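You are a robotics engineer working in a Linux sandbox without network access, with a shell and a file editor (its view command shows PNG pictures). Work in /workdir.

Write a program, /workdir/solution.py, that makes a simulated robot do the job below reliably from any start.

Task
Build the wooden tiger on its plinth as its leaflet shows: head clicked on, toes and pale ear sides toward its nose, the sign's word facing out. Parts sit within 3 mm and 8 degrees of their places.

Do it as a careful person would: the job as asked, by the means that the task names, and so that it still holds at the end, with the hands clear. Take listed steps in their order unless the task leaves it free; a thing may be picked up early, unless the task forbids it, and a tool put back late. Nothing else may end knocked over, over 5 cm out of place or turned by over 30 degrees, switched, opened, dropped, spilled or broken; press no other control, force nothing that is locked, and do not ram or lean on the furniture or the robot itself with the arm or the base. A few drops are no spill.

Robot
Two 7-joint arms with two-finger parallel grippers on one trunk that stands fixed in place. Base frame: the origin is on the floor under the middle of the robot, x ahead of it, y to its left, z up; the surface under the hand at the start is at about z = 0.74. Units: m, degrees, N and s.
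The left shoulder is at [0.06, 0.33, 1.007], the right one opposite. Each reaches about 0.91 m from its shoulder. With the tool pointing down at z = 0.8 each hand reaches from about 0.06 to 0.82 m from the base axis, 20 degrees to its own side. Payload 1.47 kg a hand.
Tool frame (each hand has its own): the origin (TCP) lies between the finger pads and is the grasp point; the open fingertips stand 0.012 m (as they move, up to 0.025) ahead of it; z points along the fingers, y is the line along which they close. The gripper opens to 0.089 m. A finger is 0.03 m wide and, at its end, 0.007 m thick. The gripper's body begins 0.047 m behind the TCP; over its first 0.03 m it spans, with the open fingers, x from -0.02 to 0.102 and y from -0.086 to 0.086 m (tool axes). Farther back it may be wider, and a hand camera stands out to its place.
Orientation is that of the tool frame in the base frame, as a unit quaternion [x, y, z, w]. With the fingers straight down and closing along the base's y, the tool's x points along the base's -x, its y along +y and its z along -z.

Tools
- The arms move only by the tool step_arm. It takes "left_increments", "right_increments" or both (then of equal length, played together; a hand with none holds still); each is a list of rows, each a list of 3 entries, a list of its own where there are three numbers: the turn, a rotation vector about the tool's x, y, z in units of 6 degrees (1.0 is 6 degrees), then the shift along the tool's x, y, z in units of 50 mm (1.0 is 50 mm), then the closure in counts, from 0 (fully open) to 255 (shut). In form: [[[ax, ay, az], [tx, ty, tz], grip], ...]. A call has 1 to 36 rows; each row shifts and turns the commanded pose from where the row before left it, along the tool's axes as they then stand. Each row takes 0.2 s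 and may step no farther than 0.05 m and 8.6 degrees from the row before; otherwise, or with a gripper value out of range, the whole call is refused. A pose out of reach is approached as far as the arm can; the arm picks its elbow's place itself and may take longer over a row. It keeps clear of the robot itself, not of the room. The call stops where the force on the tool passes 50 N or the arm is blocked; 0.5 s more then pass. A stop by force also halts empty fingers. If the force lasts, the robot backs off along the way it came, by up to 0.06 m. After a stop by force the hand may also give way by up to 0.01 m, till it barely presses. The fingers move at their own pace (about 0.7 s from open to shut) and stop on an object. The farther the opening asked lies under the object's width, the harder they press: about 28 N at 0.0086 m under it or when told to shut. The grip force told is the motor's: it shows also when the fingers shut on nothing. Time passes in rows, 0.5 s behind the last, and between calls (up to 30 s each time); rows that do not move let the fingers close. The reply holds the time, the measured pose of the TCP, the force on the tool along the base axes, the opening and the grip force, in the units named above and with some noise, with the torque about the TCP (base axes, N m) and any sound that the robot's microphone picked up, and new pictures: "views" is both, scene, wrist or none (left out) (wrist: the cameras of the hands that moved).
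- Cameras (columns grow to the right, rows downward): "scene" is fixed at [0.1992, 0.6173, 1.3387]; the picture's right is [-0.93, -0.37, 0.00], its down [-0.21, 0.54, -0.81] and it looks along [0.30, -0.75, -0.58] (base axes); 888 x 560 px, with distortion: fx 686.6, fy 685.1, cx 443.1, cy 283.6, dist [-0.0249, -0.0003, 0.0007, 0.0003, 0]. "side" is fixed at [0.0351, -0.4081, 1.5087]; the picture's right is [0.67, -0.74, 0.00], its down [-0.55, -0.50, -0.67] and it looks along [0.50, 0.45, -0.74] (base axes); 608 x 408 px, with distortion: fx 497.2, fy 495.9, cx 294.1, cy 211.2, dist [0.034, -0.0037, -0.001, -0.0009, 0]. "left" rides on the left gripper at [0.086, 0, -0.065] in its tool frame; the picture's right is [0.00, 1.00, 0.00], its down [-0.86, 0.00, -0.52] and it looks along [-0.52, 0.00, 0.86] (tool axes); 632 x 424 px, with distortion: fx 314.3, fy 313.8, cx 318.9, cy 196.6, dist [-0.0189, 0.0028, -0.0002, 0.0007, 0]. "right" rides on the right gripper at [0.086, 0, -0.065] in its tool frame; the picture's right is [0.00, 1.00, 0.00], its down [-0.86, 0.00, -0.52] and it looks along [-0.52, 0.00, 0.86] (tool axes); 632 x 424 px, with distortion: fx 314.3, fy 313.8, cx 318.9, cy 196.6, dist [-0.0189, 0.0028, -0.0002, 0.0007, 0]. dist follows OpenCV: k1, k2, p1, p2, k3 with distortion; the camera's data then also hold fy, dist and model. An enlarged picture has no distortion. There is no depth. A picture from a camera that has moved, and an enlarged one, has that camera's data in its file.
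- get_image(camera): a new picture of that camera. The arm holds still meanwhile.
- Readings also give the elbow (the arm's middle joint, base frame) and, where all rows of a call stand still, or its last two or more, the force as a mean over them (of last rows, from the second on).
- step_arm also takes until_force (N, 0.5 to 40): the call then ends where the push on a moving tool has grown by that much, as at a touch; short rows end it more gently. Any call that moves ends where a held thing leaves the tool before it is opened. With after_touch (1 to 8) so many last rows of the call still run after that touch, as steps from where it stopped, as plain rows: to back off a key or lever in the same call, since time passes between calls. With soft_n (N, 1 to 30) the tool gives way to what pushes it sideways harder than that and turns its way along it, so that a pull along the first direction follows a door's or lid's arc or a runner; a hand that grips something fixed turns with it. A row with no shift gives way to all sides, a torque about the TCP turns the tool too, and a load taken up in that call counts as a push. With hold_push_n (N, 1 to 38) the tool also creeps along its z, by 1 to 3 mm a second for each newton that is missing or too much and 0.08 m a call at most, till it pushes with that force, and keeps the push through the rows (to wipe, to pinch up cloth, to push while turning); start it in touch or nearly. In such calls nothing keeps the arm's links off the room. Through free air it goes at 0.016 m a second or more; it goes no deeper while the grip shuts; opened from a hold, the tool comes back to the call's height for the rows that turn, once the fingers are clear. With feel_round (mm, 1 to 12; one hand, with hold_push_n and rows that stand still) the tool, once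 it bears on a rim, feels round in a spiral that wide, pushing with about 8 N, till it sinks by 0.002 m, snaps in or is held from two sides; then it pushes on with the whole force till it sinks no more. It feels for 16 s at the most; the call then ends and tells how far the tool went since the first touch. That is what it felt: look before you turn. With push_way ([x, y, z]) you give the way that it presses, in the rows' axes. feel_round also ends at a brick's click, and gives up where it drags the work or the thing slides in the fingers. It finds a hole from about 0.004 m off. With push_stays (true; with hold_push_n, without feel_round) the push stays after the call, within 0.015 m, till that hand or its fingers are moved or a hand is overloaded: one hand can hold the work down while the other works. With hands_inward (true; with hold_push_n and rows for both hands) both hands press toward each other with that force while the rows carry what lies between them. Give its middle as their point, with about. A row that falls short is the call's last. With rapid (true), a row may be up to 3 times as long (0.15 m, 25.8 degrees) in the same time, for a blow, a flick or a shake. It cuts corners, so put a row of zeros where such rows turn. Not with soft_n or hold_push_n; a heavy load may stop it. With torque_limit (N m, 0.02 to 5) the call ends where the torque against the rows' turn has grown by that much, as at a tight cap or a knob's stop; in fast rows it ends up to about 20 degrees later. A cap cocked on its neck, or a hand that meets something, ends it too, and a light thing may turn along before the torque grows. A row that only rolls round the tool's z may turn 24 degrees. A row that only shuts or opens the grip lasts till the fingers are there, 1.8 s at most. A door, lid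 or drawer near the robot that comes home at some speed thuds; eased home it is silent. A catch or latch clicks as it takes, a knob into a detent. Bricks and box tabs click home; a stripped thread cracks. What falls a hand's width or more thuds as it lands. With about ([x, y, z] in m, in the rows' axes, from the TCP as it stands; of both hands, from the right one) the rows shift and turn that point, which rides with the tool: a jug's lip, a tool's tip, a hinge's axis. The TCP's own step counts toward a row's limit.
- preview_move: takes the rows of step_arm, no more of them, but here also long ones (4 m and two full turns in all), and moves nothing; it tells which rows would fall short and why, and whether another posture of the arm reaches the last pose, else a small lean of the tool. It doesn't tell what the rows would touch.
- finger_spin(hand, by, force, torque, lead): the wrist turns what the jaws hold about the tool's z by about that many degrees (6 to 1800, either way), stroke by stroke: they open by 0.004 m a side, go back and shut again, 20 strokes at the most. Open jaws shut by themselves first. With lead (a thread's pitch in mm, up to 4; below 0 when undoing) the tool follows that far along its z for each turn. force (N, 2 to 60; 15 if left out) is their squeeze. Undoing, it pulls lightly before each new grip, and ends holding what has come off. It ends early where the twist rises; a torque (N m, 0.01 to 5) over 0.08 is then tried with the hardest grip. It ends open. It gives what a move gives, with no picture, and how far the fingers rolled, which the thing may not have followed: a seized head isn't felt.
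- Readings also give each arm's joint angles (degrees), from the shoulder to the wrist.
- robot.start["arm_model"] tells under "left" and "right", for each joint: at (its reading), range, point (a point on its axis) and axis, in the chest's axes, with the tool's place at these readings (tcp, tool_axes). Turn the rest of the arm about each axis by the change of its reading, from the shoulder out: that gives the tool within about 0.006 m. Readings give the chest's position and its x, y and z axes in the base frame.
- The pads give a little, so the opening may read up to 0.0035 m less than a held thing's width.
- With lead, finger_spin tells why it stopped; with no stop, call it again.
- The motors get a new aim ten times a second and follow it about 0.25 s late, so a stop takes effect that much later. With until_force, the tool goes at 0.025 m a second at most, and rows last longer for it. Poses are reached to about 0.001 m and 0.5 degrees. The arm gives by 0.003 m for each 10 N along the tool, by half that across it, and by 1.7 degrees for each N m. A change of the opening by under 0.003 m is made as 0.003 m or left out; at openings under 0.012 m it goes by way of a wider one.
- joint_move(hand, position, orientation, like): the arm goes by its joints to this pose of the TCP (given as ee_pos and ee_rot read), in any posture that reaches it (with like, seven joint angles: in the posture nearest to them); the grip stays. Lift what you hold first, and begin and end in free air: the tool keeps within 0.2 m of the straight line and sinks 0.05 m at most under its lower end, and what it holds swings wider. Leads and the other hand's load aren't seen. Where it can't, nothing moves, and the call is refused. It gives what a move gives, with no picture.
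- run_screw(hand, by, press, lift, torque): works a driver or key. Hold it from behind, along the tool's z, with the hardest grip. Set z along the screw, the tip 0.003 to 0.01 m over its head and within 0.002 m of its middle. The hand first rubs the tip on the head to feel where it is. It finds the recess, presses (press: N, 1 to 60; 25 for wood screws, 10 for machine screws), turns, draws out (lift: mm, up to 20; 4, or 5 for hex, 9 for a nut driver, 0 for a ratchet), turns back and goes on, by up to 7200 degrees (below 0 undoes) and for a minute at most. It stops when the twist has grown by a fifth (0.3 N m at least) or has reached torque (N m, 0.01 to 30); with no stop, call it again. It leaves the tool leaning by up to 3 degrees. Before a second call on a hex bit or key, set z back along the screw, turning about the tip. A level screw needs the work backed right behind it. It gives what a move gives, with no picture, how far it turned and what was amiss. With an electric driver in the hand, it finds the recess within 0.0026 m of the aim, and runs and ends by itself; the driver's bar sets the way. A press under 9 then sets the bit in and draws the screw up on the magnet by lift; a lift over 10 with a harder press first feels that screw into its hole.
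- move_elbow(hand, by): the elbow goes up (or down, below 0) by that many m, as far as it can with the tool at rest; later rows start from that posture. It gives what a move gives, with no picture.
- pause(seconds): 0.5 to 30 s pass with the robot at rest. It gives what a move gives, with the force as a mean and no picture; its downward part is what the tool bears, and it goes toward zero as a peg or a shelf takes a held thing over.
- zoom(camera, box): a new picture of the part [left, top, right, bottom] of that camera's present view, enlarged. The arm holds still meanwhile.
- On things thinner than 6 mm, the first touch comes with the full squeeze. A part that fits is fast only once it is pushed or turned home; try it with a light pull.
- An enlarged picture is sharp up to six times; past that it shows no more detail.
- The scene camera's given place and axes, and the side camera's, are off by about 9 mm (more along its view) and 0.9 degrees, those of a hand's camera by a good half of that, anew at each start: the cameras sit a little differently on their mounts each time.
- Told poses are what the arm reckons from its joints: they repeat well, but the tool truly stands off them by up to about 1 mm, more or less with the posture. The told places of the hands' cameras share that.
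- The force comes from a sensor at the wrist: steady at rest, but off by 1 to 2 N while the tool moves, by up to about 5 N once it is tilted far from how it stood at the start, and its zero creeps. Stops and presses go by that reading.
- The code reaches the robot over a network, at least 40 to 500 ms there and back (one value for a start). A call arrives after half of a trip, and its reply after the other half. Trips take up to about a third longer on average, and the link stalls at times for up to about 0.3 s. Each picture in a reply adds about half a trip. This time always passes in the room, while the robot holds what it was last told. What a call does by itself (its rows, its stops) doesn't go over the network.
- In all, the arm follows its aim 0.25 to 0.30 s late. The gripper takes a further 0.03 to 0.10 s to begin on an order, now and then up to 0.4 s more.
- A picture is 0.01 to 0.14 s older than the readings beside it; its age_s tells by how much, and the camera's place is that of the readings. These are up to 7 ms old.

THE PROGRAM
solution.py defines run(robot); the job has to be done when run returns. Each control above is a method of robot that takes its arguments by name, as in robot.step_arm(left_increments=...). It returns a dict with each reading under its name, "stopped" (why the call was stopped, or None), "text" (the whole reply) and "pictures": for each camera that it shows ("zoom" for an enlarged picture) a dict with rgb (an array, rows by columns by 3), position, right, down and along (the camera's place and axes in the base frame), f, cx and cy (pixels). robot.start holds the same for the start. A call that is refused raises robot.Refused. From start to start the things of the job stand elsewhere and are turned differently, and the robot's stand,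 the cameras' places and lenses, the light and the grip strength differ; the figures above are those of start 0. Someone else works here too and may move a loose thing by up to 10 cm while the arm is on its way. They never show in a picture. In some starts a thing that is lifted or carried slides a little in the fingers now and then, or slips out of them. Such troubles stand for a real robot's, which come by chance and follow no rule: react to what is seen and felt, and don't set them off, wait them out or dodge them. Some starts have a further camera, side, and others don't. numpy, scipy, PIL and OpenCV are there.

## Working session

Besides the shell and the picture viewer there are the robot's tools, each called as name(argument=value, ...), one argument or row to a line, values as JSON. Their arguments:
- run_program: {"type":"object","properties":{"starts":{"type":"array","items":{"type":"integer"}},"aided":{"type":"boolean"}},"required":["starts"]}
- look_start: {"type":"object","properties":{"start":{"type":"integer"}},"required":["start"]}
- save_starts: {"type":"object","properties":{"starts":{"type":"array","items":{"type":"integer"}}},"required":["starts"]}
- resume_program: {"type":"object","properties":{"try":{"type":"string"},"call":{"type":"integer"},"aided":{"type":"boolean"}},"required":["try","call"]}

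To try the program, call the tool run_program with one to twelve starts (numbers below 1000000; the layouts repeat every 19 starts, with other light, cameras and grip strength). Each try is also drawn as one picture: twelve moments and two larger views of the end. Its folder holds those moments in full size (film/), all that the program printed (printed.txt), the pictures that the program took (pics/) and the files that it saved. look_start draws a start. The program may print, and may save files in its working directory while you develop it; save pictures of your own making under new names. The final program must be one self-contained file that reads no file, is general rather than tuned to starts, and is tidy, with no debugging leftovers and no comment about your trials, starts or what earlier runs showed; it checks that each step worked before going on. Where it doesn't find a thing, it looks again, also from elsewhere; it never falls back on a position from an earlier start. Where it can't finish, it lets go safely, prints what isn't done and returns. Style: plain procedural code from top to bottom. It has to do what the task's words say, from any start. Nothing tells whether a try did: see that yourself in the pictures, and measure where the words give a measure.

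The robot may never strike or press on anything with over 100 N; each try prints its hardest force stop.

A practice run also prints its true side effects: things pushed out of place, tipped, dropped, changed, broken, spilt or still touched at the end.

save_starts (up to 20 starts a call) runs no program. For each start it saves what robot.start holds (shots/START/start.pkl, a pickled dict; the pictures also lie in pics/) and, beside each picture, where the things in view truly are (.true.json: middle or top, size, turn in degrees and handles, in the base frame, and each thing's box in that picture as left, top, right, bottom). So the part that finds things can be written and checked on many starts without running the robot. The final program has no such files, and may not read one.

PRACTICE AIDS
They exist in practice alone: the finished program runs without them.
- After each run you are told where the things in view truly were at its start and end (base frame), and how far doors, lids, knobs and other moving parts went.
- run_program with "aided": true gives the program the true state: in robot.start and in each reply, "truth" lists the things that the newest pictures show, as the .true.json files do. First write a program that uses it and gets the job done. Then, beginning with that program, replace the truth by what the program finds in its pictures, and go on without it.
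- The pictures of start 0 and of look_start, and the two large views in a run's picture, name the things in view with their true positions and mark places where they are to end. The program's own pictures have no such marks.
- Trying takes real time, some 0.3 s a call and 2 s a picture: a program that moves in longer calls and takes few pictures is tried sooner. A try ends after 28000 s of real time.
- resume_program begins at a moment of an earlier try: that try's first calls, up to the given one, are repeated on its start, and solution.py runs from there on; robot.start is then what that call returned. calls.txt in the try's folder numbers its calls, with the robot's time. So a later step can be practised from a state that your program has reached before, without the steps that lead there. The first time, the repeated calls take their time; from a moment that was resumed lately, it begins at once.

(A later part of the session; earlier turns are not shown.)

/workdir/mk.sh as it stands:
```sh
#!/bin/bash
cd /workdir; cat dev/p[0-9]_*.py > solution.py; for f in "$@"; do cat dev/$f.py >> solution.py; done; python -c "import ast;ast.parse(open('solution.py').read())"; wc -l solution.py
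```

```bash
cd /workdir && cat dev/p8_build.py dev/log.py dev/tools.py dev/ed.py dev/env.py
```

```text
# ---------------------------------------------------------------- building

# The leaflet's steps: the part, what it goes onto, its place there (mm) and how far it sinks in (mm).
STEPS = [
    ("front leg", "plinth", (-56.2, 32, 14), 7),
    ("front leg", "plinth", (-56.2, -2.1, 14), 7),
    ("hind leg", "plinth", (40, 32, 14), 7),
    ("hind leg", "plinth", (40, -2.1, 14), 7),
    ("body", "plinth", (-2.1, 15, 72), 11),
    ("ruff", "body", (-48, 0, 52), 27),
    ("head", "body", (-48, 0, 66.8), 12.2),
    ("ear", "head", (4, 15.5, 35), 11),
    ("ear", "head", (4, -15.5, 35), 11),
    ("tail", "body", (54.3, 0, 40), 12),
    ("sign", "plinth", (0, -40.2, 9), 12),
]
# Where to tap for a hole: at its measured place, then on two rings round it.
TAPS = np.r_[np.zeros((1, 3)), ring(0.0008, 0)[[0, 12, 4, 16, 8, 20]], ring(0.0015, 0)[1::2]]


def goal_of(step):
    _, host, place, _ = STEPS[step]
    return part_called(host)["pose"] @ pose(np.array(place) / 1000)


def built(step):
    return next((part for part in state["parts"] if part["step"] == step), None)


def in_place(step, T):
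    distance, angle = apart(T, goal_of(step), bounds(STEPS[step][0]).mean(0))
    return distance < 0.0024 and angle < 6


def look_in_hand(hand, reach):
    """Measure how the held part sits in the fingers, where it may have slid."""
    load = state["load"][hand]
    kind, T = load["part"]["kind"], tool(hand) @ load["held"]
    view = snap(hand, np.r_[outline_of(kind, T), outline_of(kind, shifted(T, -0.004 * Z))])
    others = fingers_in(view) + neighbours(kind, T)
    stiffness = prior((0.002, 0.0005, 0.002), (1.5, 4, 4))
    held = fit(SHAPES[kind], [(view, view["tool"], others)], load["held"], stiffness, reach)
    if support(view, SHAPES[kind], view["tool"] @ held, others)[0] < 0.5:
        raise Mishap(f"the {kind} does not show in the fingers as it should")
    load["held"] = held


def take(hand, part, grasp, way, others=()):
    """Close the fingers on a part, coming at it against the direction way and steering by pictures."""
    kind, views = part["kind"], []
    set_fingers(hand, grasp["opening"])
    travel(hand, shifted(part["pose"] @ grasp["tool"], way * STAND_OFF))
    for reach in (0.006, 0.002):
        views.append(snap(hand, outline_of(kind, part["pose"])))
        T, share, _ = refit(kind, part["pose"], views, reach, part, 0.003 if others else 0.001, others=others)
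        if share < 0.5:
            raise Mishap(f"the {kind} is not where it was")
        part["pose"] = T
        G = T @ grasp["tool"]
        G = shifted(G, max(0, 0.0015 - clearance(finger_shape(grasp["width"]), G, np.zeros((0, 3)))) * Z)
        if len(views) == 1:
            slide(hand, shifted(G, way * 0.045))
        if apart(tool(hand), G)[0] > 0.0008:
            slide(hand, G, 0.005, until_force=7)
    held = inverse(tool(hand)) @ part["pose"]
    held = shifted(held, -(held @ grasp["tool"])[1, 3] * Y)
    gap = set_fingers(hand, 0)
    if abs(gap - grasp["width"]) > 0.004:
        set_fingers(hand, grasp["opening"])
        raise Mishap(f"the fingers did not close on the {kind} as they should")
    state["load"][hand] = {"part": part, "held": held, "width": gap, "opening": grasp["opening"]}
    part["pose"] = None


def let_go(hand, way):
    """Open the fingers and back off along a direction."""
    load, state["load"][hand] = state["load"][hand], None
    set_fingers(hand, load["opening"])
    slide(hand, shifted(tool(hand), way * STAND_OFF), 0.02)


def present_grasp(hand):
    load = state["load"][hand]
    return {"tool": inverse(load["held"]), "width": load["width"], "opening": load["opening"], "fits": True}


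def pick_up(hand, part, grasp):
    park(other(hand))
    take(hand, part, grasp, Z)
    slide(hand, shifted(tool(hand), 0.03 * Z), 0.01)


def pass_over(giver, goal):
    """Pass the held part to the other hand, in a grasp with which it can go to its goal."""
    taker, load = other(giver), state["load"][giver]
    part = load["part"]
    look_in_hand(giver, 0.005)
    plan = plan_passing(part["kind"], [(0, (giver, present_grasp(giver)))], goal)
    if plan is None:
        raise Mishap(f"the {part['kind']} cannot change hands")
    *_, grasp, T = plan
    park(taker)
    travel(giver, T @ inverse(load["held"]))
    look_in_hand(giver, 0.004)
    part["pose"] = tool(giver) @ load["held"]
    try:
        take(taker, part, grasp, -(part["pose"] @ grasp["tool"])[:3, 2],
             [(body, tool(giver)) for body in PALM + finger_shape(load["width"])])
    finally:
        part["pose"] = None
    let_go(giver, -tool(giver)[:3, 2])


def sighting_place(hand, G, host):
    """A tool pose near G from which the held part hides little of the part that is to take it."""
    kind, points = host["kind"], thinned(obstacles())
    others, near = neighbours(kind, host["pose"], host), posture(hand, G)
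    options = []
    for shift in grid((-0.04, 0, 0.04), (-0.08, -0.04, 0, 0.04, 0.08), (0.01, 0.04, 0.07)):
        spot = shifted(G, about(Z, heading(G[:3, 0])) @ shift)
        options.append((3 * np.linalg.norm(shift) - shown(planned_view(hand, spot), kind, host["pose"], others), spot))

    def further(spot):
        angles = posture(hand, spot, near)
        return np.inf if angles is None else 40 * max(0, 0.015 - swing_clearance(hand, angles, angles, points))
    return next((spot for _, spot in cheapest(options, further)), G)


def settle(hand, T):
    """Move the held part to a pose, and on till its foot stands truly there."""
    held = state["load"][hand]["held"]
    for _ in range(4):
        slide(hand, T @ inverse(held), 0.003)
        if np.linalg.norm(((tool(hand) @ held) - T)[:2, 3]) < 0.00025:
            break


def press(hand, force):
    """Push the held part straight down for a moment, then take the load off the arm."""
    reply = move(hand, "step_arm", touch=True, **still_rows(hand, 8), hold_push_n=force, push_way=(-tool(hand)[2, :3]).tolist())
    slide(hand, shifted(tool(hand), reading(hand, "ft_force") * (0.00015, 0.00015, 0.00025)), 0.003)
    return reply


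def push_home(hand, step):
    """Lower the held part into its place, tapping round for it where it lands on the rim. Tells whether it went in."""
    kind, _, _, depth = STEPS[step]
    goal, held = goal_of(step), state["load"][hand]["held"]
    for offset in TAPS:
        aim = goal @ pose(offset)
        settle(hand, shifted(aim, (depth / 1000 + 0.002) * Z))
        slide(hand, shifted(aim, -0.003 * Z) @ inverse(held), 0.0007, touch=True, until_force=4)
        if (tool(hand) @ held - goal)[2, 3] < depth / 1000 - 0.0035:
            press(hand, 28 if kind == "head" else 8)
            return (tool(hand) @ held - goal)[2, 3] < 0.0025
    return False


def mount(hand, step):
    """Put the held part in its place, and see that it sits there."""
    kind, host_kind, _, depth = STEPS[step]
    load, host, views = state["load"][hand], part_called(host_kind), []

    def over(height):
        return shifted(goal_of(step), (depth / 1000 + height) * Z) @ inverse(load["held"])
    park(other(hand))
    travel(hand, sighting_place(hand, over(0.02), host))
    for reach in (0.006, 0.002):
        look_in_hand(hand, reach)
        views.insert(0, snap(hand, outline_of(host_kind, host["pose"])))
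        T, share, _ = refit(host_kind, host["pose"], views, reach, host, tilt=0.5)
        if share < 0.5:
            raise Mishap(f"the {host_kind} is not where it was")
        set_pose(host, T)
        if len(views) == 1:
            travel(hand, over(0.008))
    if not push_home(hand, step):
        slide(hand, over(0.02), 0.005)
        raise Mishap(f"the {kind} did not go in")
    part = load["part"]
    part["pose"] = tool(hand) @ load["held"]
    let_go(hand, Z)
    T, share, _ = refit(kind, part["pose"], [snap(hand, outline_of(kind, part["pose"]))], 0.003, part, 0.002)
    if share < 0.5:
        raise Mishap(f"the {kind} did not stay in its place")
    part["step"] = step
    set_pose(part, T)


def fetch(step):
    """Pick up the part for a step. Gives the hand that holds it."""
    kind, goal = STEPS[step][0], goal_of(step)
    plans = [(plan, part) for part in state["parts"] if part["kind"] == kind and part["step"] is None
             and part["pose"] is not None and (plan := plan_transfer(part, goal))]
    if not plans:
        raise Mishap(f"there is no way to take up the {kind}")
    (_, hand, grasp, _), part = min(plans, key=lambda pair: pair[0][0])
    pick_up(hand, part, grasp)
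    return hand


def do_step(step):
    kind, goal = STEPS[step][0], goal_of(step)
    hand = next((hand for hand in HANDS if state["load"][hand]), None) or fetch(step)
    grasp = present_grasp(hand)
    if slant(grasp, goal) > 50 or station(kind, goal, None)(hand, grasp) == np.inf:
        pass_over(hand, goal)
        hand = other(hand)
    mount(hand, step)


def confirm(part):
    """Look whether a part is still where it was, and forget its place if not."""
    view = look_at(part["kind"], part["pose"], part)
    if view is not None:
        T, share, _ = refit(part["kind"], part["pose"], [view], 0.005, part)
        if share < GOOD_FIT:
            part["step"] = None
        set_pose(part, T if share >= GOOD_FIT else None)


def take_stock():
    """Find out where every part is."""
    for hand in HANDS:
        if tool(hand)[2, 3] < 1.0:
            slide(hand, raised(tool(hand), 1.0))
    for part in state["parts"]:
        if part["pose"] is not None and part["step"] is None:
            confirm(part)
    for variant in range(3):
        if missing():
            views = survey(variant)
            fresh = not state["calibrated"]
            state["calibrated"] = state["calibrated"] or set_up_cameras(views)
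            if state["calibrated"]:
                find_parts(views, usual=fresh)


def begin(robot):
    start = robot.start
    state.update(
        robot=robot, readings=dict(start), table=0.74, clutter=np.zeros((0, 3)), calibrated=False,
        chest=pose(start["chest position"], np.transpose(start["chest axes"])),
        arm={hand: {key: np.array(value, float) for key, value in start["arm_model"][hand].items()} for hand in HANDS},
        camera=dict.fromkeys(HANDS, CAMERA), offset=dict.fromkeys(HANDS, np.eye(4)), opening=dict.fromkeys(HANDS, OPEN),
        counts=dict.fromkeys(HANDS, 0), load=dict.fromkeys(HANDS),
        parts=[{"kind": kind, "pose": None, "step": None} for kind in ["plinth", "stand"] + [step[0] for step in STEPS]])
    state["lens"] = {hand: make_view(hand, start["pictures"][hand]) for hand in HANDS}


def run(robot):
    begin(robot)
    unsure, mishaps = True, 0
    while mishaps < 3 and (steps := [step for step in range(len(STEPS)) if not built(step)]):
        try:
            if unsure:
                take_stock()
                unsure = False
            else:
                do_step(steps[0])
        except Mishap as what:
            print(f"{what}.")
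            unsure, mishaps = True, mishaps + 1


# ======== practice logging only
import pickle, time, copy, traceback
LOG = dict(events=[], views=[], lines=[], calls=0, t0=time.time())
def note(*a):
    LOG["lines"].append("[%d %.0fs] " % (LOG["calls"], state["readings"]["time"]) + " ".join(str(x) for x in a))
def f1(v, n=1): return "(" + " ".join("%.*f" % (n, x) for x in np.ravel(v)) + ")"
def dd(A, B, kind=None):
    m = bounds(kind).mean(0) if kind else np.zeros(3)
    return f1((apply(B, m) - apply(A, m)) * 1e3) + f1(np.degrees(turn_vector(B[:3, :3] @ A[:3, :3].T)))
def frozen():
    return copy.deepcopy({k: v for k, v in state.items() if k not in ("robot", "readings", "lens", "clutter", "bare")})
def wrapped(name):
    def deco(w):
        orig = globals()[name]
        globals()[name] = lambda *a, **k: w(orig, *a, **k)
    return deco
@wrapped("call")
def _(o, name, **k):
    try: r = o(name, **k)
    except Exception as e: note("REFUSED", name, k if name != "step_arm" else "", [f1(reading(h, "joint angles"), 0) for h in HANDS], e); raise
    LOG["calls"] += 1
    if r.get("truth"): LOG["truth"] = r["truth"]
    if name == "step_arm":
        h = "left" if "left_increments" in k else "right"
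        opt = {a[:7]: b for a, b in k.items() if "incr" not in a and a != "push_way"}
        if opt and opt != {"until_f": 7} or r["stopped"] or r.get("sound"):
            extra = [l for l in r["text"].split("\n") if not l.startswith(("time", "left", "right", "chest", "stopped in"))]
            note("   ", h[0], opt, "rel", f1((tool(h)[:3, 3] - LOG.get("home", 0)) * 1e3), "F", f1(reading(h, "ft_force")), f1(reading(h, "torque"), 2), "gap", r[h + "_finger_gap"], "TOUCH" if "as much as was asked" in (r["stopped"] or "") else (r["stopped"] or "")[17:120], extra or "")
    elif r.get("stopped"): note("STOP", name, r["stopped"])
    return r
@wrapped("make_view")
def _(o, hand, picture):
    v = o(hand, picture); v["n"] = len(LOG["views"])
    LOG["views"].append(dict(hand=hand, pic=dict(picture, rgb=cv2.imencode(".png", picture["rgb"])[1]), state=frozen(), call=LOG["calls"], view=v, truth=LOG.get("truth")))
    return v
@wrapped("refit")
def _(o, kind, T, views, reach, *a, **k):
    r = o(kind, T, views, reach, *a, **k)
    LOG["events"].append(("refit", kind, T, [v["n"] for v in views], reach, r))
    if not LOG.get("quiet"): note("  refit", kind, [v["n"] for v in views], dd(T, r[0], kind), "%.2f %d" % r[1:])
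    return r
@wrapped("identify")
def _(o, guesses):
    n, before = len(LOG["events"]), len(missing()); LOG["quiet"] = True
    try: o(guesses)
    finally: LOG["quiet"] = False
    E = LOG["events"][n:]
    if E:
        best = E[-1]; rivals = [e for e in E[:-1] if e[1] != best[1] or apart(e[5][0], best[5][0])[1] > 15 and best[1] != "ruff"]
        rv = max(rivals, key=lambda e: (e[5][1] - .45) * e[5][2]) if rivals else None
        note("identify", best[1], best[3], len(E) - 1, f1(middle_of(best[1], best[5][0]) * 1e3, 0), "yaw %.0f" % heading(best[5][0][:3, 0]), "%.2f %d" % best[5][1:], "rival %s %.2f %d" % (rv[1], *rv[5][1:]) if rv else "", "OK" if len(missing()) < before else "rejected")
@wrapped("set_up_cameras")
def _(o, views):
    LOG["quiet"] = True; r = o(views); LOG["quiet"] = False
    note("cameras", r, "table %.1f" % (state["table"] * 1e3)); return r
@wrapped("support")
def _(o, *a):
    LOG["support"] = o(*a); return LOG["support"]
@wrapped("look_in_hand")
def _(o, hand, *a):
    L = state["load"][hand]; A = L["held"]
    try: return o(hand, *a)
    finally: note("  in hand", [len(LOG["views"]) - 1], dd(A, L["held"], L["part"]["kind"]), "%.2f %d" % LOG["support"])
@wrapped("take")
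def _(o, hand, part, grasp, *a):
    note("take", hand, part["kind"], f1(grasp["tool"][:3, 3] * 1e3, 0), "slant %.0f" % slant(grasp, part["pose"]), "cost %.1f" % grasp["cost"])
    o(hand, part, grasp, *a); note("  gap %.1f of %.1f" % (state["opening"][hand] * 1e3, grasp["width"] * 1e3))
@wrapped("push_home")
def _(o, hand, step):
    home = goal_of(step) @ inverse(state["load"][hand]["held"]); note("push", STEPS[step][0], "home", f1(home[:3, 3] * 1e3)); LOG["home"] = home[:3, 3]
    r = o(hand, step); note("  pushed", STEPS[step][0], dd(home, tool(hand))); return r
@wrapped("mount")
def _(o, hand, step):
    o(hand, step); G = goal_of(step); p = built(step)
    if p: note("MOUNTED", step, STEPS[step][0], dd(np.eye(4), inverse(G) @ p["pose"], p["kind"]))
@wrapped("find_way")
def _(o, hand, goal):
    r = o(hand, goal)
    if r[0] < 0.015: note("  tight way", hand, "%.0f" % (r[0] * 1e3))
    return r
_print = print
def print(*a):
    note("PRINT", *a); _print("[%d]" % LOG["calls"], *[str(x)[:110] for x in a])
@wrapped("run")
def _(o, robot):
    try: o(robot)
    except Exception: note(traceback.format_exc()); _print(traceback.format_exc()[-400:])
    finally:
        for v in LOG["views"]: v["tool"] = v.pop("view")["tool"]
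        open("log.txt", "w").write("\n".join(LOG["lines"]) + "\n")
        pickle.dump(dict(views=LOG["views"], events=LOG["events"], state=dict(frozen(), clutter=state["clutter"], bare=state.get("bare")), start={k: v for k, v in robot.start.items() if k != "pictures"}), open("log.pkl", "wb"))
        _print("built", sum(p["step"] is not None for p in state["parts"]), "calls", LOG["calls"], "cpu %.0f" % time.process_time())
import pickle,sys,os,time,glob
sys.path.insert(0,'/workdir')
from sheet import sheet
import truth as TR
np.set_printoptions(precision=2,suppress=True,linewidth=170)
def rgb_of(view,gam=.7): return (255*(np.clip(view['smooth'],0,255)/255.)**gam).astype('u1').copy()
def overlay(view,items,others=[],gam=.7):
    im=rgb_of(view,gam)
    for solids,T in items:
        pl,ways,off,w=edge_offsets(view,solids,T,others,0.0008)
        px=project(view,pl)[0]
        for p,o,ww in zip(px,off,w):
            c=(0,255,0) if ww>.3 and abs(o)<.0003 else (255,0,255) if ww>.3 else (0,80,255)
            cv2.circle(im,tuple((p*16).astype(int)),14,c,-1,cv2.LINE_AA,4)
    return im
def loadshots(r): return pickle.load(open(f'/workdir/runs/{r}/shots.pkl','rb'))
def desc(T): return np.r_[T[:3,3]*1e3,Rotation.from_matrix(T[:3,:3]).as_euler('ZYX',degrees=True)]
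def topmap(extra=None,scale=400):
    im=np.zeros((int(1.0*scale),int(1.3*scale),3),'u1')+30
    def put(P,col):
        for p in P[np.argsort(P[:,2])]:
            cv2.circle(im,(int((.65-p[1])*scale),int((1.05-p[0])*scale)),2,col(p),-1)
    put(state['clutter'],lambda p:tuple(int(c) for c in cv2.applyColorMap(np.uint8([[np.clip((p[2]-.74)/.3*255,0,255)]]),cv2.COLORMAP_JET)[0,0][::-1]))
    for part in state['parts']:
        if part['pose'] is not None: put(apply(part['pose'],SKINS[part['kind']][::5]),lambda p:(230,230,230))
    return im
def load_run(r):
    d=pickle.load(open(f'/workdir/runs/{r}/log.pkl','rb'));fresh(d['start']);state.update(d['state']);return d
def get_view(d,n,restore=True):
    x=d['views'][n]
    if restore: state.update(x['state'])
    v=make_view(x['hand'],dict(x['pic'],rgb=cv2.imdecode(x['pic']['rgb'],1)));v['tool']=x['tool'];v['opening']=x['state']['opening'][x['hand']];v['n']=n
    return v
def sub(f,a,b,n=1):
    f='/workdir/dev/'+f+'.py';s=open(f).read(); assert a in s,(f,a); open(f,'w').write(s.replace(a,b) if n==0 else s.replace(a,b,n))
def redef(f,name,new):
    import re
    f='/workdir/dev/'+f+'.py';s=open(f).read();a=s.index('def '+name+'(')
    m=re.search(r'\n\n\n(?=\S)',s[a:]);b=a+m.start()+1 if m else len(s)
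    open(f,'w').write(s[:a]+new.strip('\n')+'\n'+s[b:] if new else s[:a]+s[b+2:])
import pickle,sys,os,time
MODS=globals().get('MODS',sorted(f[:-3] for f in os.listdir('/workdir/dev') if f[0]=='p' and f[1].isdigit()))
for f in MODS: exec(compile(open(f'/workdir/dev/{f}.py').read(),f+'.py','exec'))
exec(open('/workdir/dev/tools.py').read())
NAMES={'tiger plinth':'plinth','front leg':'front leg','hind leg':'hind leg','tiger body':'body','neck ruff':'ruff','tiger head':'head','tiger ear':'ear','tiger tail':'tail','name sign':'sign','parts stand':'stand'}
KINDS=('plinth','stand','front leg','front leg','hind leg','hind leg','body','ruff','head','ear','ear','tail','sign')
def tpose(t):
    k=NAMES[t['name']];R=about(Z,t['yaw']);b=bounds(k).mean(0);c=np.array(t['centre'])
    return pose(np.r_[(c-R@b)[:2],t['foot_top_z'][0]],R)
def fresh(st):
    state.clear()
    state.update(readings=dict(st),offset={h:np.eye(4) for h in HANDS},counts={h:0 for h in HANDS},opening={h:.0889 for h in HANDS},camera={h:CAMERA.copy() for h in HANDS},
      load={h:None for h in HANDS},table=.74,parts=[dict(kind=k,pose=None,step=None) for k in KINDS],clutter=np.zeros((0,3)),chest=pose(st['chest position'],np.array(st['chest axes']).T),
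      arm={h:{k:np.array(v,float) for k,v in st['arm_model'][h].items()} for h in HANDS})
def survey_data(s):
    d=loadshots('006_start%d'%s);fresh(d['start'])
    V=[dict(make_view(x['hand'],x['pic']),tag=x['tag']) for x in d['shots'] if x['tag']=='survey']
    state['lens']={v['hand']:{k:v[k] for k in('hand','f','centre','size')} for v in V}
    T={}
    for t in d['start']['truth']+sum([x['truth'] for x in d['shots']],[]):
        if t['name'] in NAMES: T[(t['name'],tuple(np.round(t['centre'],2)))]=t
    return V,list(T.values())
STARTS=[0,1,2,3,4,5,7,9,10,13,14,17]
```

```bash
cd /workdir && ./mk.sh log && cat truth.py sheet.py
```

```text
1698 solution.py
import json,glob,pickle
def things(s):
    T={}
    for f in glob.glob(f'/workdir/shots/{s}/pics/*.true.json'):
        for t in json.load(open(f))['things']:
            T[(t['name'],tuple(t['centre']))]=t
    return [T[k] for k in sorted(T)]
import sys, numpy as np
from PIL import Image, ImageDraw
def sheet(files, out, cols=3, w=None, labels=None):
    ims=[Image.open(f).convert('RGB') if isinstance(f,str) else Image.fromarray(f) for f in files]
    if w: ims=[i.resize((w,int(i.height*w/i.width)),Image.LANCZOS) for i in ims]
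    W=max(i.width for i in ims);H=max(i.height for i in ims)
    rows=(len(ims)+cols-1)//cols
    S=Image.new('RGB',(W*cols,H*rows))
    for k,i in enumerate(ims):
        S.paste(i,((k%cols)*W,(k//cols)*H))
        t=labels[k] if labels else (files[k] if isinstance(files[k],str) else str(k))
        ImageDraw.Draw(S).text(((k%cols)*W+3,(k//cols)*H+3),str(t)[-40:],fill=(255,255,0))
    S.save(out)
if __name__=='__main__':
    sheet(sys.argv[4:],sys.argv[1],int(sys.argv[2]),int(sys.argv[3]) or None)
```

run_program(
  starts=[0,6,10],
  aided=true,
)

```text
start 0: the program ran to its end; ended at 311 s after 157 calls; force stops 0; side effects: none; picture: runs/009_start0/film.png
truly, at the start (base frame, m): tiger plinth middle [0.551, 0.07, 0.751], turned -178.0 degrees; front leg middle [0.665, -0.043, 0.774], turned -51.0 degrees; front leg middle [0.397, 0.057, 0.774], turned 2.0 degrees; hind leg middle [0.596, 0.196, 0.774], turned -33.0 degrees; hind leg middle [0.525, 0.191, 0.774], turned -106.0 degrees; tiger body middle [0.413, 0.214, 0.779], turned -14.0 degrees; neck ruff middle [0.578, -0.079, 0.747], turned -157.0 degrees; tiger ear middle [0.599, -0.173, 0.763], turned -75.0 degrees; tiger ear middle [0.612, -0.221, 0.763], turned -75.0 degrees; tiger tail middle [0.42, -0.274, 0.748], turned -44.0 degrees; name sign middle [0.562, -0.24, 0.761], turned -75.0 degrees; tiger head middle [0.442, -0.109, 0.763], turned 151.0 degrees; long rose stem middle [0.606, -0.388, 0.832], turned -90.0 degrees; short rose stem middle [0.545, -0.39, 0.812], turned -90.0 degrees; leaf sprig middle [0.485, -0.39, 0.795], turned -90.0 degrees; parts stand middle [0.589, -0.232, 0.748], turned -75.0 degrees
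truly, at the end (base frame, m): tiger plinth middle [0.551, 0.07, 0.751], turned -178.0 degrees; front leg middle [0.608, 0.041, 0.788], turned -178.0 degrees; front leg middle [0.489, -0.042, 0.751], turned 51.0 degrees; hind leg middle [0.596, 0.196, 0.774], turned -33.0 degrees; hind leg middle [0.525, 0.191, 0.774], turned -106.0 degrees; tiger body middle [0.413, 0.214, 0.779], turned -14.0 degrees; neck ruff middle [0.578, -0.079, 0.747], turned -157.0 degrees; tiger ear middle [0.599, -0.173, 0.763], turned -75.0 degrees; tiger ear middle [0.612, -0.221, 0.763], turned -75.0 degrees; tiger tail middle [0.42, -0.274, 0.748], turned -44.0 degrees; name sign middle [0.562, -0.24, 0.761], turned -75.0 degrees; tiger head middle [0.442, -0.109, 0.763], turned 151.0 degrees; long rose stem middle [0.606, -0.388, 0.832], turned -90.0 degrees; short rose stem middle [0.545, -0.39, 0.812], turned -90.0 degrees; parts stand middle [0.589, -0.232, 0.748], turned -75.0 degrees; long rose stem middle [0.606, -0.448, 0.832], turned -90.0 degrees
[62] the front leg slipped out of the fingers.
[136] there is no way to take up the front leg.
[157] there is no way to take up the front leg.
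built 1 calls 157 cpu 56

start 6: the program ran to its end; ended at 851 s after 546 calls; force stops 0; side effects: wt head is still touched; picture: runs/009_start6/film.png
truly, at the start (base frame, m): tiger plinth middle [0.488, 0.037, 0.751], turned 0.0 degrees; front leg middle [0.276, 0.328, 0.774], turned 129.0 degrees; front leg middle [0.405, 0.335, 0.774], turned 162.0 degrees; hind leg middle [0.461, 0.212, 0.774], turned -39.0 degrees; hind leg middle [0.284, 0.262, 0.774], turned 14.0 degrees; tiger body middle [0.579, 0.337, 0.779], turned -170.0 degrees; neck ruff middle [0.33, 0.118, 0.747], turned -30.0 degrees; tiger ear middle [0.525, -0.123, 0.763], turned -77.0 degrees; tiger ear middle [0.536, -0.172, 0.763], turned -77.0 degrees; tiger tail middle [0.34, -0.009, 0.748], turned -151.0 degrees; name sign middle [0.486, -0.189, 0.761], turned -77.0 degrees; tiger head middle [0.346, -0.228, 0.763], turned 146.0 degrees; parts stand middle [0.513, -0.182, 0.748], turned -77.0 degrees; long rose stem middle [0.505, -0.338, 0.832], turned -90.0 degrees; short rose stem middle [0.445, -0.34, 0.812], turned -90.0 degrees; leaf sprig middle [0.385, -0.34, 0.795], turned -90.0 degrees
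truly, at the end (base frame, m): tiger plinth middle [0.488, 0.037, 0.751], turned 0.0 degrees; front leg middle [0.433, 0.035, 0.788], turned 0.0 degrees; front leg middle [0.433, 0.069, 0.788], turned 0.0 degrees; hind leg middle [0.53, 0.068, 0.788], turned 0.0 degrees; hind leg middle [0.53, 0.034, 0.788], turned 0.0 degrees; tiger body middle [0.489, 0.051, 0.851], turned 0.0 degrees; neck ruff middle [0.44, 0.051, 0.871], turned -30.0 degrees; tiger ear middle [0.525, -0.123, 0.763], turned -77.0 degrees; tiger ear middle [0.536, -0.172, 0.763], turned -77.0 degrees; tiger tail middle [0.34, -0.009, 0.748], turned -151.0 degrees; name sign middle [0.486, -0.189, 0.761], turned -77.0 degrees; tiger head middle [0.435, 0.049, 0.933], turned -1.0 degrees; tiger leaflet middle [0.72, 0.021, 0.873], turned -91.0 degrees; parts stand middle [0.513, -0.182, 0.748], turned -77.0 degrees; leaf sprig middle [0.385, -0.4, 0.795], turned -90.0 degrees; leaf sprig middle [0.325, -0.34, 0.795], turned -90.0 degrees
truly, parts that move: light switch rocker turns from -7 (shut) to 7 (open) degrees: 7 at the start, 7 to 7 on the way, 7 at the end
[337] the head did not go in.
[435] the head did not go in.
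[546] the head did not go in.
built 6 calls 546 cpu 49

start 10: the program ran to its end; ended at 815 s after 545 calls; force stops 0; side effects: wt ear1 is still touched; picture: runs/009_start10/film.png
truly, at the start (base frame, m): tiger plinth middle [0.531, 0.007, 0.751], turned 117.0 degrees; front leg middle [0.414, 0.25, 0.774], turned 123.0 degrees; front leg middle [0.34, -0.077, 0.774], turned 149.0 degrees; hind leg middle [0.36, 0.19, 0.774], turned -8.0 degrees; hind leg middle [0.332, 0.036, 0.774], turned 3.0 degrees; tiger body middle [0.54, 0.213, 0.779], turned 89.0 degrees; neck ruff middle [0.374, -0.179, 0.747], turned -23.0 degrees; tiger ear middle [0.537, -0.153, 0.763], turned -89.0 degrees; tiger ear middle [0.538, -0.203, 0.763], turned -89.0 degrees; tiger tail middle [0.642, -0.239, 0.747], turned -149.0 degrees; name sign middle [0.485, -0.209, 0.761], turned -89.0 degrees; tiger head middle [0.375, -0.273, 0.763], turned -38.0 degrees; long rose stem middle [0.556, -0.388, 0.832], turned -90.0 degrees; leaf sprig middle [0.375, -0.39, 0.795], turned -90.0 degrees; leaf sprig middle [0.435, -0.39, 0.795], turned -90.0 degrees; short rose stem middle [0.495, -0.39, 0.812], turned -90.0 degrees
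truly, at the end (base frame, m): tiger plinth middle [0.532, 0.007, 0.751], turned 117.0 degrees; front leg middle [0.53, -0.057, 0.788], turned 117.0 degrees; front leg middle [0.56, -0.041, 0.788], turned 117.0 degrees; hind leg middle [0.515, 0.045, 0.788], turned 117.0 degrees; hind leg middle [0.485, 0.029, 0.788], turned 117.0 degrees; tiger body middle [0.519, 0.001, 0.851], turned 118.0 degrees; neck ruff middle [0.541, -0.041, 0.871], turned -37.0 degrees; tiger ear middle [0.526, -0.045, 0.931], turned 118.0 degrees; tiger ear middle [0.538, -0.202, 0.794], turned -87.0 degrees; tiger tail middle [0.642, -0.239, 0.747], turned -149.0 degrees; name sign middle [0.485, -0.209, 0.761], turned -89.0 degrees; tiger head middle [0.545, -0.048, 0.902], turned 118.0 degrees; parts stand middle [0.513, -0.208, 0.748], turned -89.0 degrees; long rose stem middle [0.556, -0.388, 0.832], turned -90.0 degrees; short rose stem middle [0.495, -0.39, 0.812], turned -90.0 degrees; leaf sprig middle [0.435, -0.39, 0.795], turned -90.0 degrees
[359] the head did not go in.
[466] the head did not go in.
[545] the right arm has no clear way.
built 8 calls 545 cpu 43
```

```bash
cd /workdir && cut -c1-230 runs/009_start10/log.txt | grep -v identify | head -170
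```

```text
[20 34s] cameras True table 741.0
[48 108s] take left front leg (6 0 64) slant 0 cost 0.0
[51 112s]   refit front leg [23] (1.1 -3.3 0.2)(-0.3 -0.3 -0.0) 0.96 763
[54 116s]   refit front leg [23, 24] (-0.1 0.2 0.3)(-0.0 -0.0 0.0) 0.89 676
[56 118s]   gap 20.8 of 21.6
[60 122s]   in hand [25] (-0.1 0.1 -0.0)(-0.1 -0.3 -0.4) 0.84 570
[61 122s]   refit plinth [26] (0.3 -1.7 0.4)(0.1 -0.2 0.1) 0.94 910
[64 125s]   in hand [27] (0.0 0.0 -0.0)(-0.0 -0.0 -0.1) 0.85 577
[65 125s]   refit plinth [28, 26] (-0.1 0.1 -0.0)(0.1 -0.3 0.0) 0.85 910
[65 125s] push front leg home (525.9 -53.0 819.2)
[67 131s]     l {'until_f': 4} rel (0.1 0.3 -0.8) F (0.6 -0.2 0.3) (0.02 0.07 0.00) gap 0.0208 TOUCH 
[68 134s]     l {'hold_pu': 8} rel (0.4 0.1 -0.9) F (-2.3 2.2 8.0) (0.12 0.20 0.02) gap 0.0208  
[69 135s]   pushed front leg (0.3 0.2 -0.8)(-0.3 0.1 -0.4)
[72 138s]   refit front leg [29] (0.2 -0.3 0.8)(-0.0 0.1 -0.3) 0.96 641
[72 138s] MOUNTED 0 front leg (-0.5 -0.3 0.0)(0.3 0.1 -0.7)
[74 143s] take right front leg (6 0 64) slant 0 cost 0.0
[78 149s]   refit front leg [30] (0.1 -0.7 -0.4)(-0.0 -0.0 -0.6) 0.99 828
[81 152s]   refit front leg [30, 31] (-0.1 -0.1 -0.2)(0.1 -0.1 -0.0) 0.93 713
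[83 155s]   gap 21.2 of 21.6
[88 162s]   in hand [32] (-1.2 0.1 0.1)(-0.3 0.1 -0.2) 0.91 657
[89 162s]   refit plinth [33] (-0.9 2.3 -1.3)(-0.0 -0.1 -0.1) 0.91 1150
[93 169s]   in hand [34] (0.2 0.1 -0.1)(0.1 -0.2 -3.1) 0.89 649
[94 169s]   refit plinth [35, 33] (-0.0 0.0 -0.2)(0.0 0.0 0.0) 0.89 1129
[94 169s] push front leg home (555.4 -34.6 818.2)
[99 177s]     r {'until_f': 4} rel (0.3 0.1 -0.2) F (1.3 -0.7 0.0) (0.00 0.09 -0.01) gap 0.0208 TOUCH 
[100 180s]     r {'hold_pu': 8} rel (1.0 0.6 -0.3) F (-1.5 -3.7 8.1) (-0.01 0.25 -0.08) gap 0.0208  
[101 181s]   pushed front leg (0.8 0.5 -0.2)(0.1 -0.2 -0.0)
[104 183s]   refit front leg [36] (0.0 0.2 -0.2)(-0.0 0.5 -0.3) 0.95 708
[104 183s] MOUNTED 1 front leg (0.2 -1.2 -0.4)(0.2 -0.2 -0.3)
[106 189s] take left hind leg (6 0 61) slant 0 cost 0.0
[110 196s]   refit hind leg [37] (1.0 -3.1 0.2)(-0.2 0.1 0.6) 0.97 992
[113 200s]   refit hind leg [37, 38] (-0.1 0.1 0.3)(-0.0 -0.0 -0.1) 0.92 959
[114 201s]   gap 27.6 of 28.0
[117 206s]   in hand [39] (0.1 0.0 0.2)(-0.0 0.2 -0.0) 0.90 901
[118 206s]   refit plinth [40] (1.1 -1.0 0.3)(0.1 0.5 0.6) 0.96 670
[122 210s]   in hand [41] (-0.0 -0.0 0.0)(-0.0 0.0 0.0) 0.91 901
[123 210s]   refit plinth [42, 40] (0.0 -0.1 0.5)(0.1 0.2 0.1) 0.95 705
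[123 210s] push hind leg home (482.3 33.6 815.6)
[128 218s]     l {'until_f': 4} rel (-0.0 -0.2 0.4) F (0.3 0.0 0.6) (-0.02 0.04 -0.01) gap 0.0276 TOUCH 
[129 221s]     l {'hold_pu': 8} rel (0.3 0.0 0.1) F (-1.4 1.4 7.0) (-0.07 0.14 -0.05) gap 0.0276  
[130 222s]   pushed hind leg (0.3 0.2 0.1)(-0.3 -0.2 0.0)
[133 225s]   refit hind leg [43] (0.4 -0.4 0.2)(-0.3 0.0 -0.1) 0.95 885
[133 225s] MOUNTED 2 hind leg (-0.7 -0.5 0.3)(0.1 0.6 -0.1)
[133 225s] take left hind leg (6 0 61) slant 0 cost 0.0
[136 228s]   refit hind leg [44] (0.8 -2.5 0.3)(-0.3 0.2 0.1) 0.98 1152
[139 232s]   refit hind leg [44, 45] (0.1 -0.3 0.9)(0.1 -0.1 -0.0) 0.90 1037
[141 235s]   gap 27.6 of 28.0
[145 241s]   in hand [46] (-0.6 0.1 0.2)(-0.3 0.3 -0.0) 0.89 949
[146 241s]   refit plinth [47] (-0.4 -1.6 0.6)(-0.1 -0.4 -0.5) 0.84 978
[150 245s]   in hand [48] (-0.0 0.0 0.0)(-0.0 0.0 -0.1) 0.89 950
[151 245s]   refit plinth [49, 47] (0.0 0.1 0.0)(0.0 -0.2 0.0) 0.85 1007
[151 245s] push hind leg home (512.5 48.2 817.0)
[156 252s]     l {'until_f': 4} rel (-0.2 -0.5 6.9) F (0.1 0.2 0.2) (0.02 0.08 -0.01) gap 0.0276 TOUCH 
[161 260s]     l {'until_f': 4} rel (0.0 -0.1 -0.5) F (0.2 0.0 0.4) (0.01 0.03 -0.02) gap 0.0276 TOUCH 
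[162 262s]     l {'hold_pu': 8} rel (0.4 0.1 -0.6) F (-3.1 2.3 7.7) (0.01 0.13 -0.07) gap 0.0276  
[163 263s]   pushed hind leg (0.3 0.2 -0.6)(-0.1 -0.0 -0.0)
[166 266s]   refit hind leg [50] (0.3 -0.6 0.4)(-0.2 0.1 -0.3) 0.97 1037
[166 266s] MOUNTED 3 hind leg (-0.6 -0.4 -0.3)(0.2 0.2 -0.4)
[166 266s] take left body (-0 0 44) slant 0 cost 0.0
[169 272s]   refit body [51] (1.4 -2.4 1.6)(-0.2 -0.3 0.1) 0.91 1077
[172 276s]   refit body [51, 52] (-0.0 -0.2 0.5)(-0.2 -0.0 -0.0) 0.91 997
[174 279s]   gap 56.0 of 56.0
[179 285s]   in hand [53] (-0.3 -0.0 -0.0)(0.1 -0.0 -0.1) 0.91 1037
[180 285s]   refit plinth [54] (0.3 0.9 -1.1)(-0.2 0.4 0.1) 0.98 314
[184 289s]   in hand [55] (-0.0 -0.0 0.0)(0.0 0.0 0.0) 0.91 1036
[185 289s]   refit plinth [56, 54] (0.0 -0.1 0.2)(-0.1 0.3 0.0) 0.98 336
[185 289s] push body home (520.2 -1.4 856.4)
[190 296s]     l {'until_f': 4} rel (0.3 -0.6 11.6) F (-0.2 -0.1 -1.8) (0.00 -0.03 -0.01) gap 0.056 TOUCH 
[195 301s]     l {'until_f': 4} rel (0.3 1.1 11.6) F (0.1 -0.3 -1.7) (0.01 0.01 -0.01) gap 0.056 TOUCH 
[200 307s]     l {'until_f': 4} rel (0.5 -0.8 11.6) F (0.2 0.0 -1.7) (-0.03 0.03 -0.01) gap 0.056 TOUCH 
[205 313s]     l {'until_f': 4} rel (-0.9 -0.2 11.8) F (0.2 -0.1 -1.5) (0.01 0.01 -0.01) gap 0.056 TOUCH 
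[210 318s]     l {'until_f': 4} rel (1.2 0.1 11.8) F (0.0 -0.1 -1.6) (-0.01 -0.01 -0.02) gap 0.056 TOUCH 
[215 324s]     l {'until_f': 4} rel (-0.2 -0.9 11.9) F (-0.1 -0.1 -1.9) (0.03 0.03 -0.01) gap 0.056 TOUCH 
[220 330s]     l {'until_f': 4} rel (-0.1 0.7 10.8) F (-0.1 0.2 -1.8) (0.00 0.03 -0.01) gap 0.056 TOUCH 
[224 338s]     l {'until_f': 4} rel (-1.3 1.2 0.7) F (0.2 0.1 -1.7) (0.01 0.05 -0.01) gap 0.056 TOUCH 
[225 340s]     l {'hold_pu': 8} rel (-0.1 0.8 0.5) F (-3.1 2.5 6.2) (0.09 0.12 -0.04) gap 0.056  
[226 341s]   pushed body (-0.3 0.9 0.5)(-0.0 -0.3 0.1)
[229 344s]   refit body [57] (-0.2 0.1 -0.1)(-0.1 -0.1 0.1) 0.91 1060
[229 344s] MOUNTED 4 body (1.1 -0.1 0.4)(-0.3 0.3 0.3)
[231 349s] take right ruff (-0 0 26) slant 0 cost 0.4
[235 356s]   refit ruff [58] (-0.3 1.4 -1.0)(0.6 0.5 -1.0) 0.91 789
[238 360s]   refit ruff [58, 59] (0.3 -0.7 -1.7)(-0.7 -0.8 -3.2) 0.75 801
[240 363s]   gap 45.2 of 48.8
[244 368s]   in hand [60] (0.5 0.0 -0.2)(-0.1 0.9 0.5) 0.82 664
[245 368s]   refit body [61] (0.1 1.7 -1.7)(0.2 -0.1 -0.1) 0.89 991
[248 372s]   in hand [62] (0.0 0.0 -0.0)(-0.0 0.1 0.2) 0.82 663
[249 372s]   refit body [63, 61] (-0.1 -0.1 0.0)(0.1 -0.1 -0.0) 0.88 990
[249 372s] push ruff home (542.0 -41.3 888.4)
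[254 384s]     r {'until_f': 4} rel (0.6 -0.0 0.9) F (0.1 -0.2 0.2) (0.03 0.09 0.00) gap 0.0452 TOUCH 
[255 387s]     r {'hold_pu': 8} rel (0.8 0.2 0.7) F (-1.1 -0.7 6.6) (0.05 0.24 0.01) gap 0.0452  
[256 388s]   pushed ruff (0.6 0.1 0.8)(0.2 -0.1 -0.0)
[259 391s]   refit ruff [64] (0.3 0.7 1.1)(0.1 0.2 -1.3) 0.79 763
[259 391s] MOUNTED 5 ruff (0.3 -1.2 1.9)(-0.0 -0.3 -1.3)
[259 391s] take right head (-0 0 38) slant 0 cost 0.0
[262 394s]   refit head [65] (0.3 -1.5 -0.0)(-0.0 -0.0 0.2) 0.99 777
[265 398s]   refit head [65, 66] (-0.2 -0.1 0.3)(-0.2 0.2 -0.1) 0.98 860
[266 400s]   gap 56.0 of 56.0
[269 408s]   in hand [67] (0.3 0.1 3.8)(-0.2 -1.8 -0.1) 0.90 806
[270 408s]   refit body [68] (-0.0 0.4 0.2)(0.1 0.1 -0.4) 0.91 793
[273 411s]   in hand [69] (-0.1 0.0 0.1)(-0.0 0.1 -0.0) 0.91 833
[274 411s]   refit body [70, 68] (0.1 0.3 -0.3)(0.0 0.3 0.2) 0.91 793
[274 411s] push head home (541.9 -40.2 918.1)
[279 419s]     r {'until_f': 4} rel (0.4 0.1 9.4) F (0.3 -0.6 0.4) (0.03 0.17 0.00) gap 0.056 TOUCH 
[282 424s]     r {'until_f': 4} rel (-0.3 0.5 9.7) F (0.1 -0.7 0.4) (0.05 0.10 0.00) gap 0.056 TOUCH 
[287 430s]     r {'until_f': 4} rel (0.2 -0.6 9.5) F (-0.1 0.7 -0.1) (0.06 0.11 0.00) gap 0.056 TOUCH 
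[292 437s]     r {'until_f': 4} rel (-0.7 -0.3 9.3) F (1.5 -0.1 0.1) (0.02 0.11 0.00) gap 0.056 TOUCH 
[297 444s]     r {'until_f': 4} rel (1.8 -0.1 12.5) F (0.4 0.2 0.0) (0.00 0.05 0.00) gap 0.056 TOUCH 
[302 450s]     r {'until_f': 4} rel (-0.2 -0.5 9.3) F (0.5 0.1 0.4) (0.03 0.12 0.00) gap 0.056 TOUCH 
[307 457s]     r {'until_f': 4} rel (-0.1 0.4 9.5) F (0.0 -0.7 -0.1) (0.04 0.08 0.00) gap 0.056 TOUCH 
[309 461s]     r {'until_f': 4} rel (-0.6 0.7 9.3) F (0.6 -1.3 0.6) (0.02 0.08 -0.01) gap 0.056 TOUCH 
[314 468s]     r {'until_f': 4} rel (-1.0 0.0 9.5) F (0.5 -0.4 0.4) (0.06 0.14 0.00) gap 0.056 TOUCH 
[316 472s]     r {'until_f': 4} rel (-0.8 -0.3 9.3) F (0.8 0.0 0.3) (0.03 0.09 0.00) gap 0.056 TOUCH 
[321 479s]     r {'until_f': 4} rel (-1.1 -0.7 9.8) F (0.8 0.2 0.0) (0.02 0.13 0.00) gap 0.056 TOUCH 
[326 486s]     r {'until_f': 4} rel (-0.8 -0.7 9.8) F (-0.1 0.2 0.1) (0.04 0.09 0.01) gap 0.056 TOUCH 
[331 492s]     r {'until_f': 4} rel (-0.2 -1.5 11.0) F (-0.3 1.1 -0.6) (0.04 0.16 0.00) gap 0.056 TOUCH 
[336 498s]     r {'until_f': 4} rel (0.9 -0.7 11.3) F (0.1 -0.3 0.6) (0.01 0.13 0.00) gap 0.056 TOUCH 
[341 504s]     r {'until_f': 4} rel (1.6 -0.1 12.4) F (0.3 -0.2 0.6) (0.02 0.11 0.00) gap 0.056 TOUCH 
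[346 510s]     r {'until_f': 4} rel (2.0 0.4 12.4) F (0.5 0.0 0.1) (-0.01 0.13 0.00) gap 0.056 TOUCH 
[350 515s]     r {'until_f': 4} rel (1.7 1.2 12.7) F (0.6 0.0 0.6) (-0.01 0.14 0.00) gap 0.056 TOUCH 
[355 521s]     r {'until_f': 4} rel (0.3 0.8 11.5) F (0.3 -0.4 0.7) (-0.02 0.10 0.00) gap 0.056 TOUCH 
[358 525s]     r {'until_f': 4} rel (-0.1 0.9 11.5) F (0.6 -0.8 0.1) (0.02 0.12 0.00) gap 0.056 TOUCH 
[358 525s]   pushed head (-0.1 0.9 11.5)(-0.4 0.1 -0.1)
[359 526s] PRINT the head did not go in.
[365 536s]   refit plinth [71] (-0.2 -1.8 0.7)(0.4 -1.0 -0.2) 0.95 787
[367 540s]   refit stand [72] (-0.5 -2.7 1.4)(-0.5 0.0 -0.1) 0.79 572
[369 542s]   refit ear [73] (1.5 -3.6 0.2)(-0.1 0.1 0.4) 0.92 184
[370 542s]   refit ear [74] (1.3 -3.7 0.2)(0.1 0.2 0.0) 0.94 179
[372 545s]   refit tail [75] (2.1 -3.0 0.3)(-0.1 0.3 0.7) 0.95 392
[374 552s]   refit sign [76] (1.1 -2.5 0.3)(-0.3 0.1 -0.2) 0.99 787
[378 562s]   in hand [77] (-0.1 0.0 4.1)(-0.2 -2.2 0.0) 0.88 795
[379 562s]   refit body [78] (1.2 2.0 -0.2)(-0.2 0.3 0.2) 0.92 762
[382 566s]   in hand [79] (-0.0 -0.0 0.1)(0.0 0.1 -0.0) 0.90 823
[383 566s]   refit body [80, 78] (0.2 0.0 0.1)(-0.2 0.3 0.1) 0.91 761
[383 566s] push head home (540.7 -39.8 922.4)
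[388 573s]     r {'until_f': 4} rel (0.1 0.0 9.4) F (-0.2 -0.2 0.0) (-0.01 0.05 0.00) gap 0.056 TOUCH 
[390 577s]     r {'until_f': 4} rel (-0.3 0.2 10.0) F (0.7 -0.3 0.3) (0.02 0.15 0.00) gap 0.056 TOUCH 
[392 581s]     r {'until_f': 4} rel (0.7 -0.4 9.6) F (-0.1 0.4 -0.1) (0.11 0.17 0.00) gap 0.056 TOUCH 
[397 588s]     r {'until_f': 4} rel (-1.1 0.5 9.4) F (0.5 -0.1 0.4) (0.00 0.08 0.00) gap 0.056 TOUCH 
[402 594s]     r {'until_f': 4} rel (1.9 -0.2 12.5) F (0.8 -0.2 0.5) (0.01 0.17 0.00) gap 0.056 TOUCH 
[407 601s]     r {'until_f': 4} rel (-0.1 -0.2 9.3) F (0.9 0.1 0.4) (0.05 0.14 0.00) gap 0.056 TOUCH 
[412 607s]     r {'until_f': 4} rel (0.3 0.3 9.9) F (0.4 -0.4 0.4) (0.00 0.13 0.00) gap 0.056 TOUCH 
[417 614s]     r {'until_f': 4} rel (-0.8 1.0 9.6) F (1.3 -0.6 0.7) (-0.03 0.11 -0.01) gap 0.056 TOUCH 
[421 620s]     r {'until_f': 4} rel (-1.1 -0.4 9.5) F (0.6 -0.1 0.4) (0.00 0.12 0.00) gap 0.056 TOUCH 
[426 628s]     r {'until_f': 4} rel (-0.9 -0.2 9.6) F (0.9 -0.5 0.5) (0.06 0.17 0.00) gap 0.056 TOUCH 
[431 635s]     r {'until_f': 4} rel (-1.5 -1.0 9.8) F (1.0 0.5 0.7) (0.04 0.13 0.00) gap 0.056 TOUCH 
[436 643s]     r {'until_f': 4} rel (-0.6 -0.5 9.7) F (0.3 0.2 0.7) (0.01 0.14 0.00) gap 0.056 TOUCH 
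[439 648s]     r {'until_f': 4} rel (-0.2 -0.5 9.7) F (0.7 -0.2 0.8) (0.11 0.19 0.00) gap 0.056 TOUCH 
[442 652s]     r {'until_f': 4} rel (1.0 0.2 10.8) F (-0.1 0.2 -0.1) (0.05 0.16 0.00) gap 0.056 TOUCH 
[445 657s]     r {'until_f': 4} rel (0.9 -0.4 9.4) F (-0.1 -0.4 0.6) (0.07 0.14 0.00) gap 0.056 TOUCH 
[450 664s]     r {'until_f': 4} rel (1.1 0.4 11.1) F (-0.3 -0.5 -0.3) (0.05 0.07 0.00) gap 0.056 TOUCH 
[455 670s]     r {'until_f': 4} rel (0.9 1.4 11.5) F (0.2 -0.5 0.4) (0.03 0.16 0.00) gap 0.056 TOUCH 
[460 676s]     r {'until_f': 4} rel (0.6 0.5 11.0) F (0.4 -0.5 -0.6) (0.05 0.16 0.00) gap 0.056 TOUCH 
[465 683s]     r {'until_f': 4} rel (-0.5 0.6 9.9) F (0.9 -1.5 0.3) (0.09 0.05 0.00) gap 0.056 TOUCH 
[465 683s]   pushed head (-0.5 0.6 9.9)(0.4 -0.2 0.1)
[466 684s] PRINT the head did not go in.
[472 696s]   refit plinth [81] (0.1 0.1 0.4)(-0.2 0.0 0.1) 0.97 792
[474 700s]   refit stand [82] (0.2 -0.4 0.0)(-0.1 0.4 0.0) 0.92 717
[476 701s]   refit ear [83] (-0.9 0.3 0.1)(-0.2 0.0 0.1) 0.90 216
[477 701s]   refit ear [84] (-0.6 -0.4 0.1)(0.0 0.0 0.2) 0.92 182
[479 704s]   refit tail [85] (-0.5 -0.0 0.2)(-0.1 0.1 -0.0) 0.95 400
[481 711s]   refit sign [86] (0.5 -0.1 0.3)(-0.3 0.0 -0.1) 0.99 794
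[486 722s]   in hand [87] (-1.1 0.0 7.4)(-0.1 -3.9 -0.1) 0.88 762
[487 722s]   refit body [88] (-0.7 0.9 -0.3)(0.2 0.1 -0.2) 0.89 717
[490 726s]   in hand [89] (-0.2 -0.0 0.2)(-0.0 -0.2 0.0) 0.91 805
[491 726s]   refit body [90, 88] (0.3 -0.2 0.4)(-0.2 0.0 0.1) 0.89 719
[491 726s] push head home (540.1 -37.4 930.0)
[496 735s]     r {'until_f': 4} rel (0.0 -0.2 8.2) F (1.0 -0.4 0.0) (0.03 0.14 -0.01) gap 0.056 TOUCH 
[497 737s]     r {'hold_pu': 28} rel (3.0 1.7 -4.8) F (-3.8 -4.1 23.1) (-0.20 0.31 0.03) gap 0.056  ['heard: snap']
[498 738s]   pushed head (1.6 0.8 -4.8)(0.4 -0.9 0.2)
[501 741s]   refit head [91] (-2.1 -0.5 4.2)(-0.2 0.8 -0.3) 0.99 787
```

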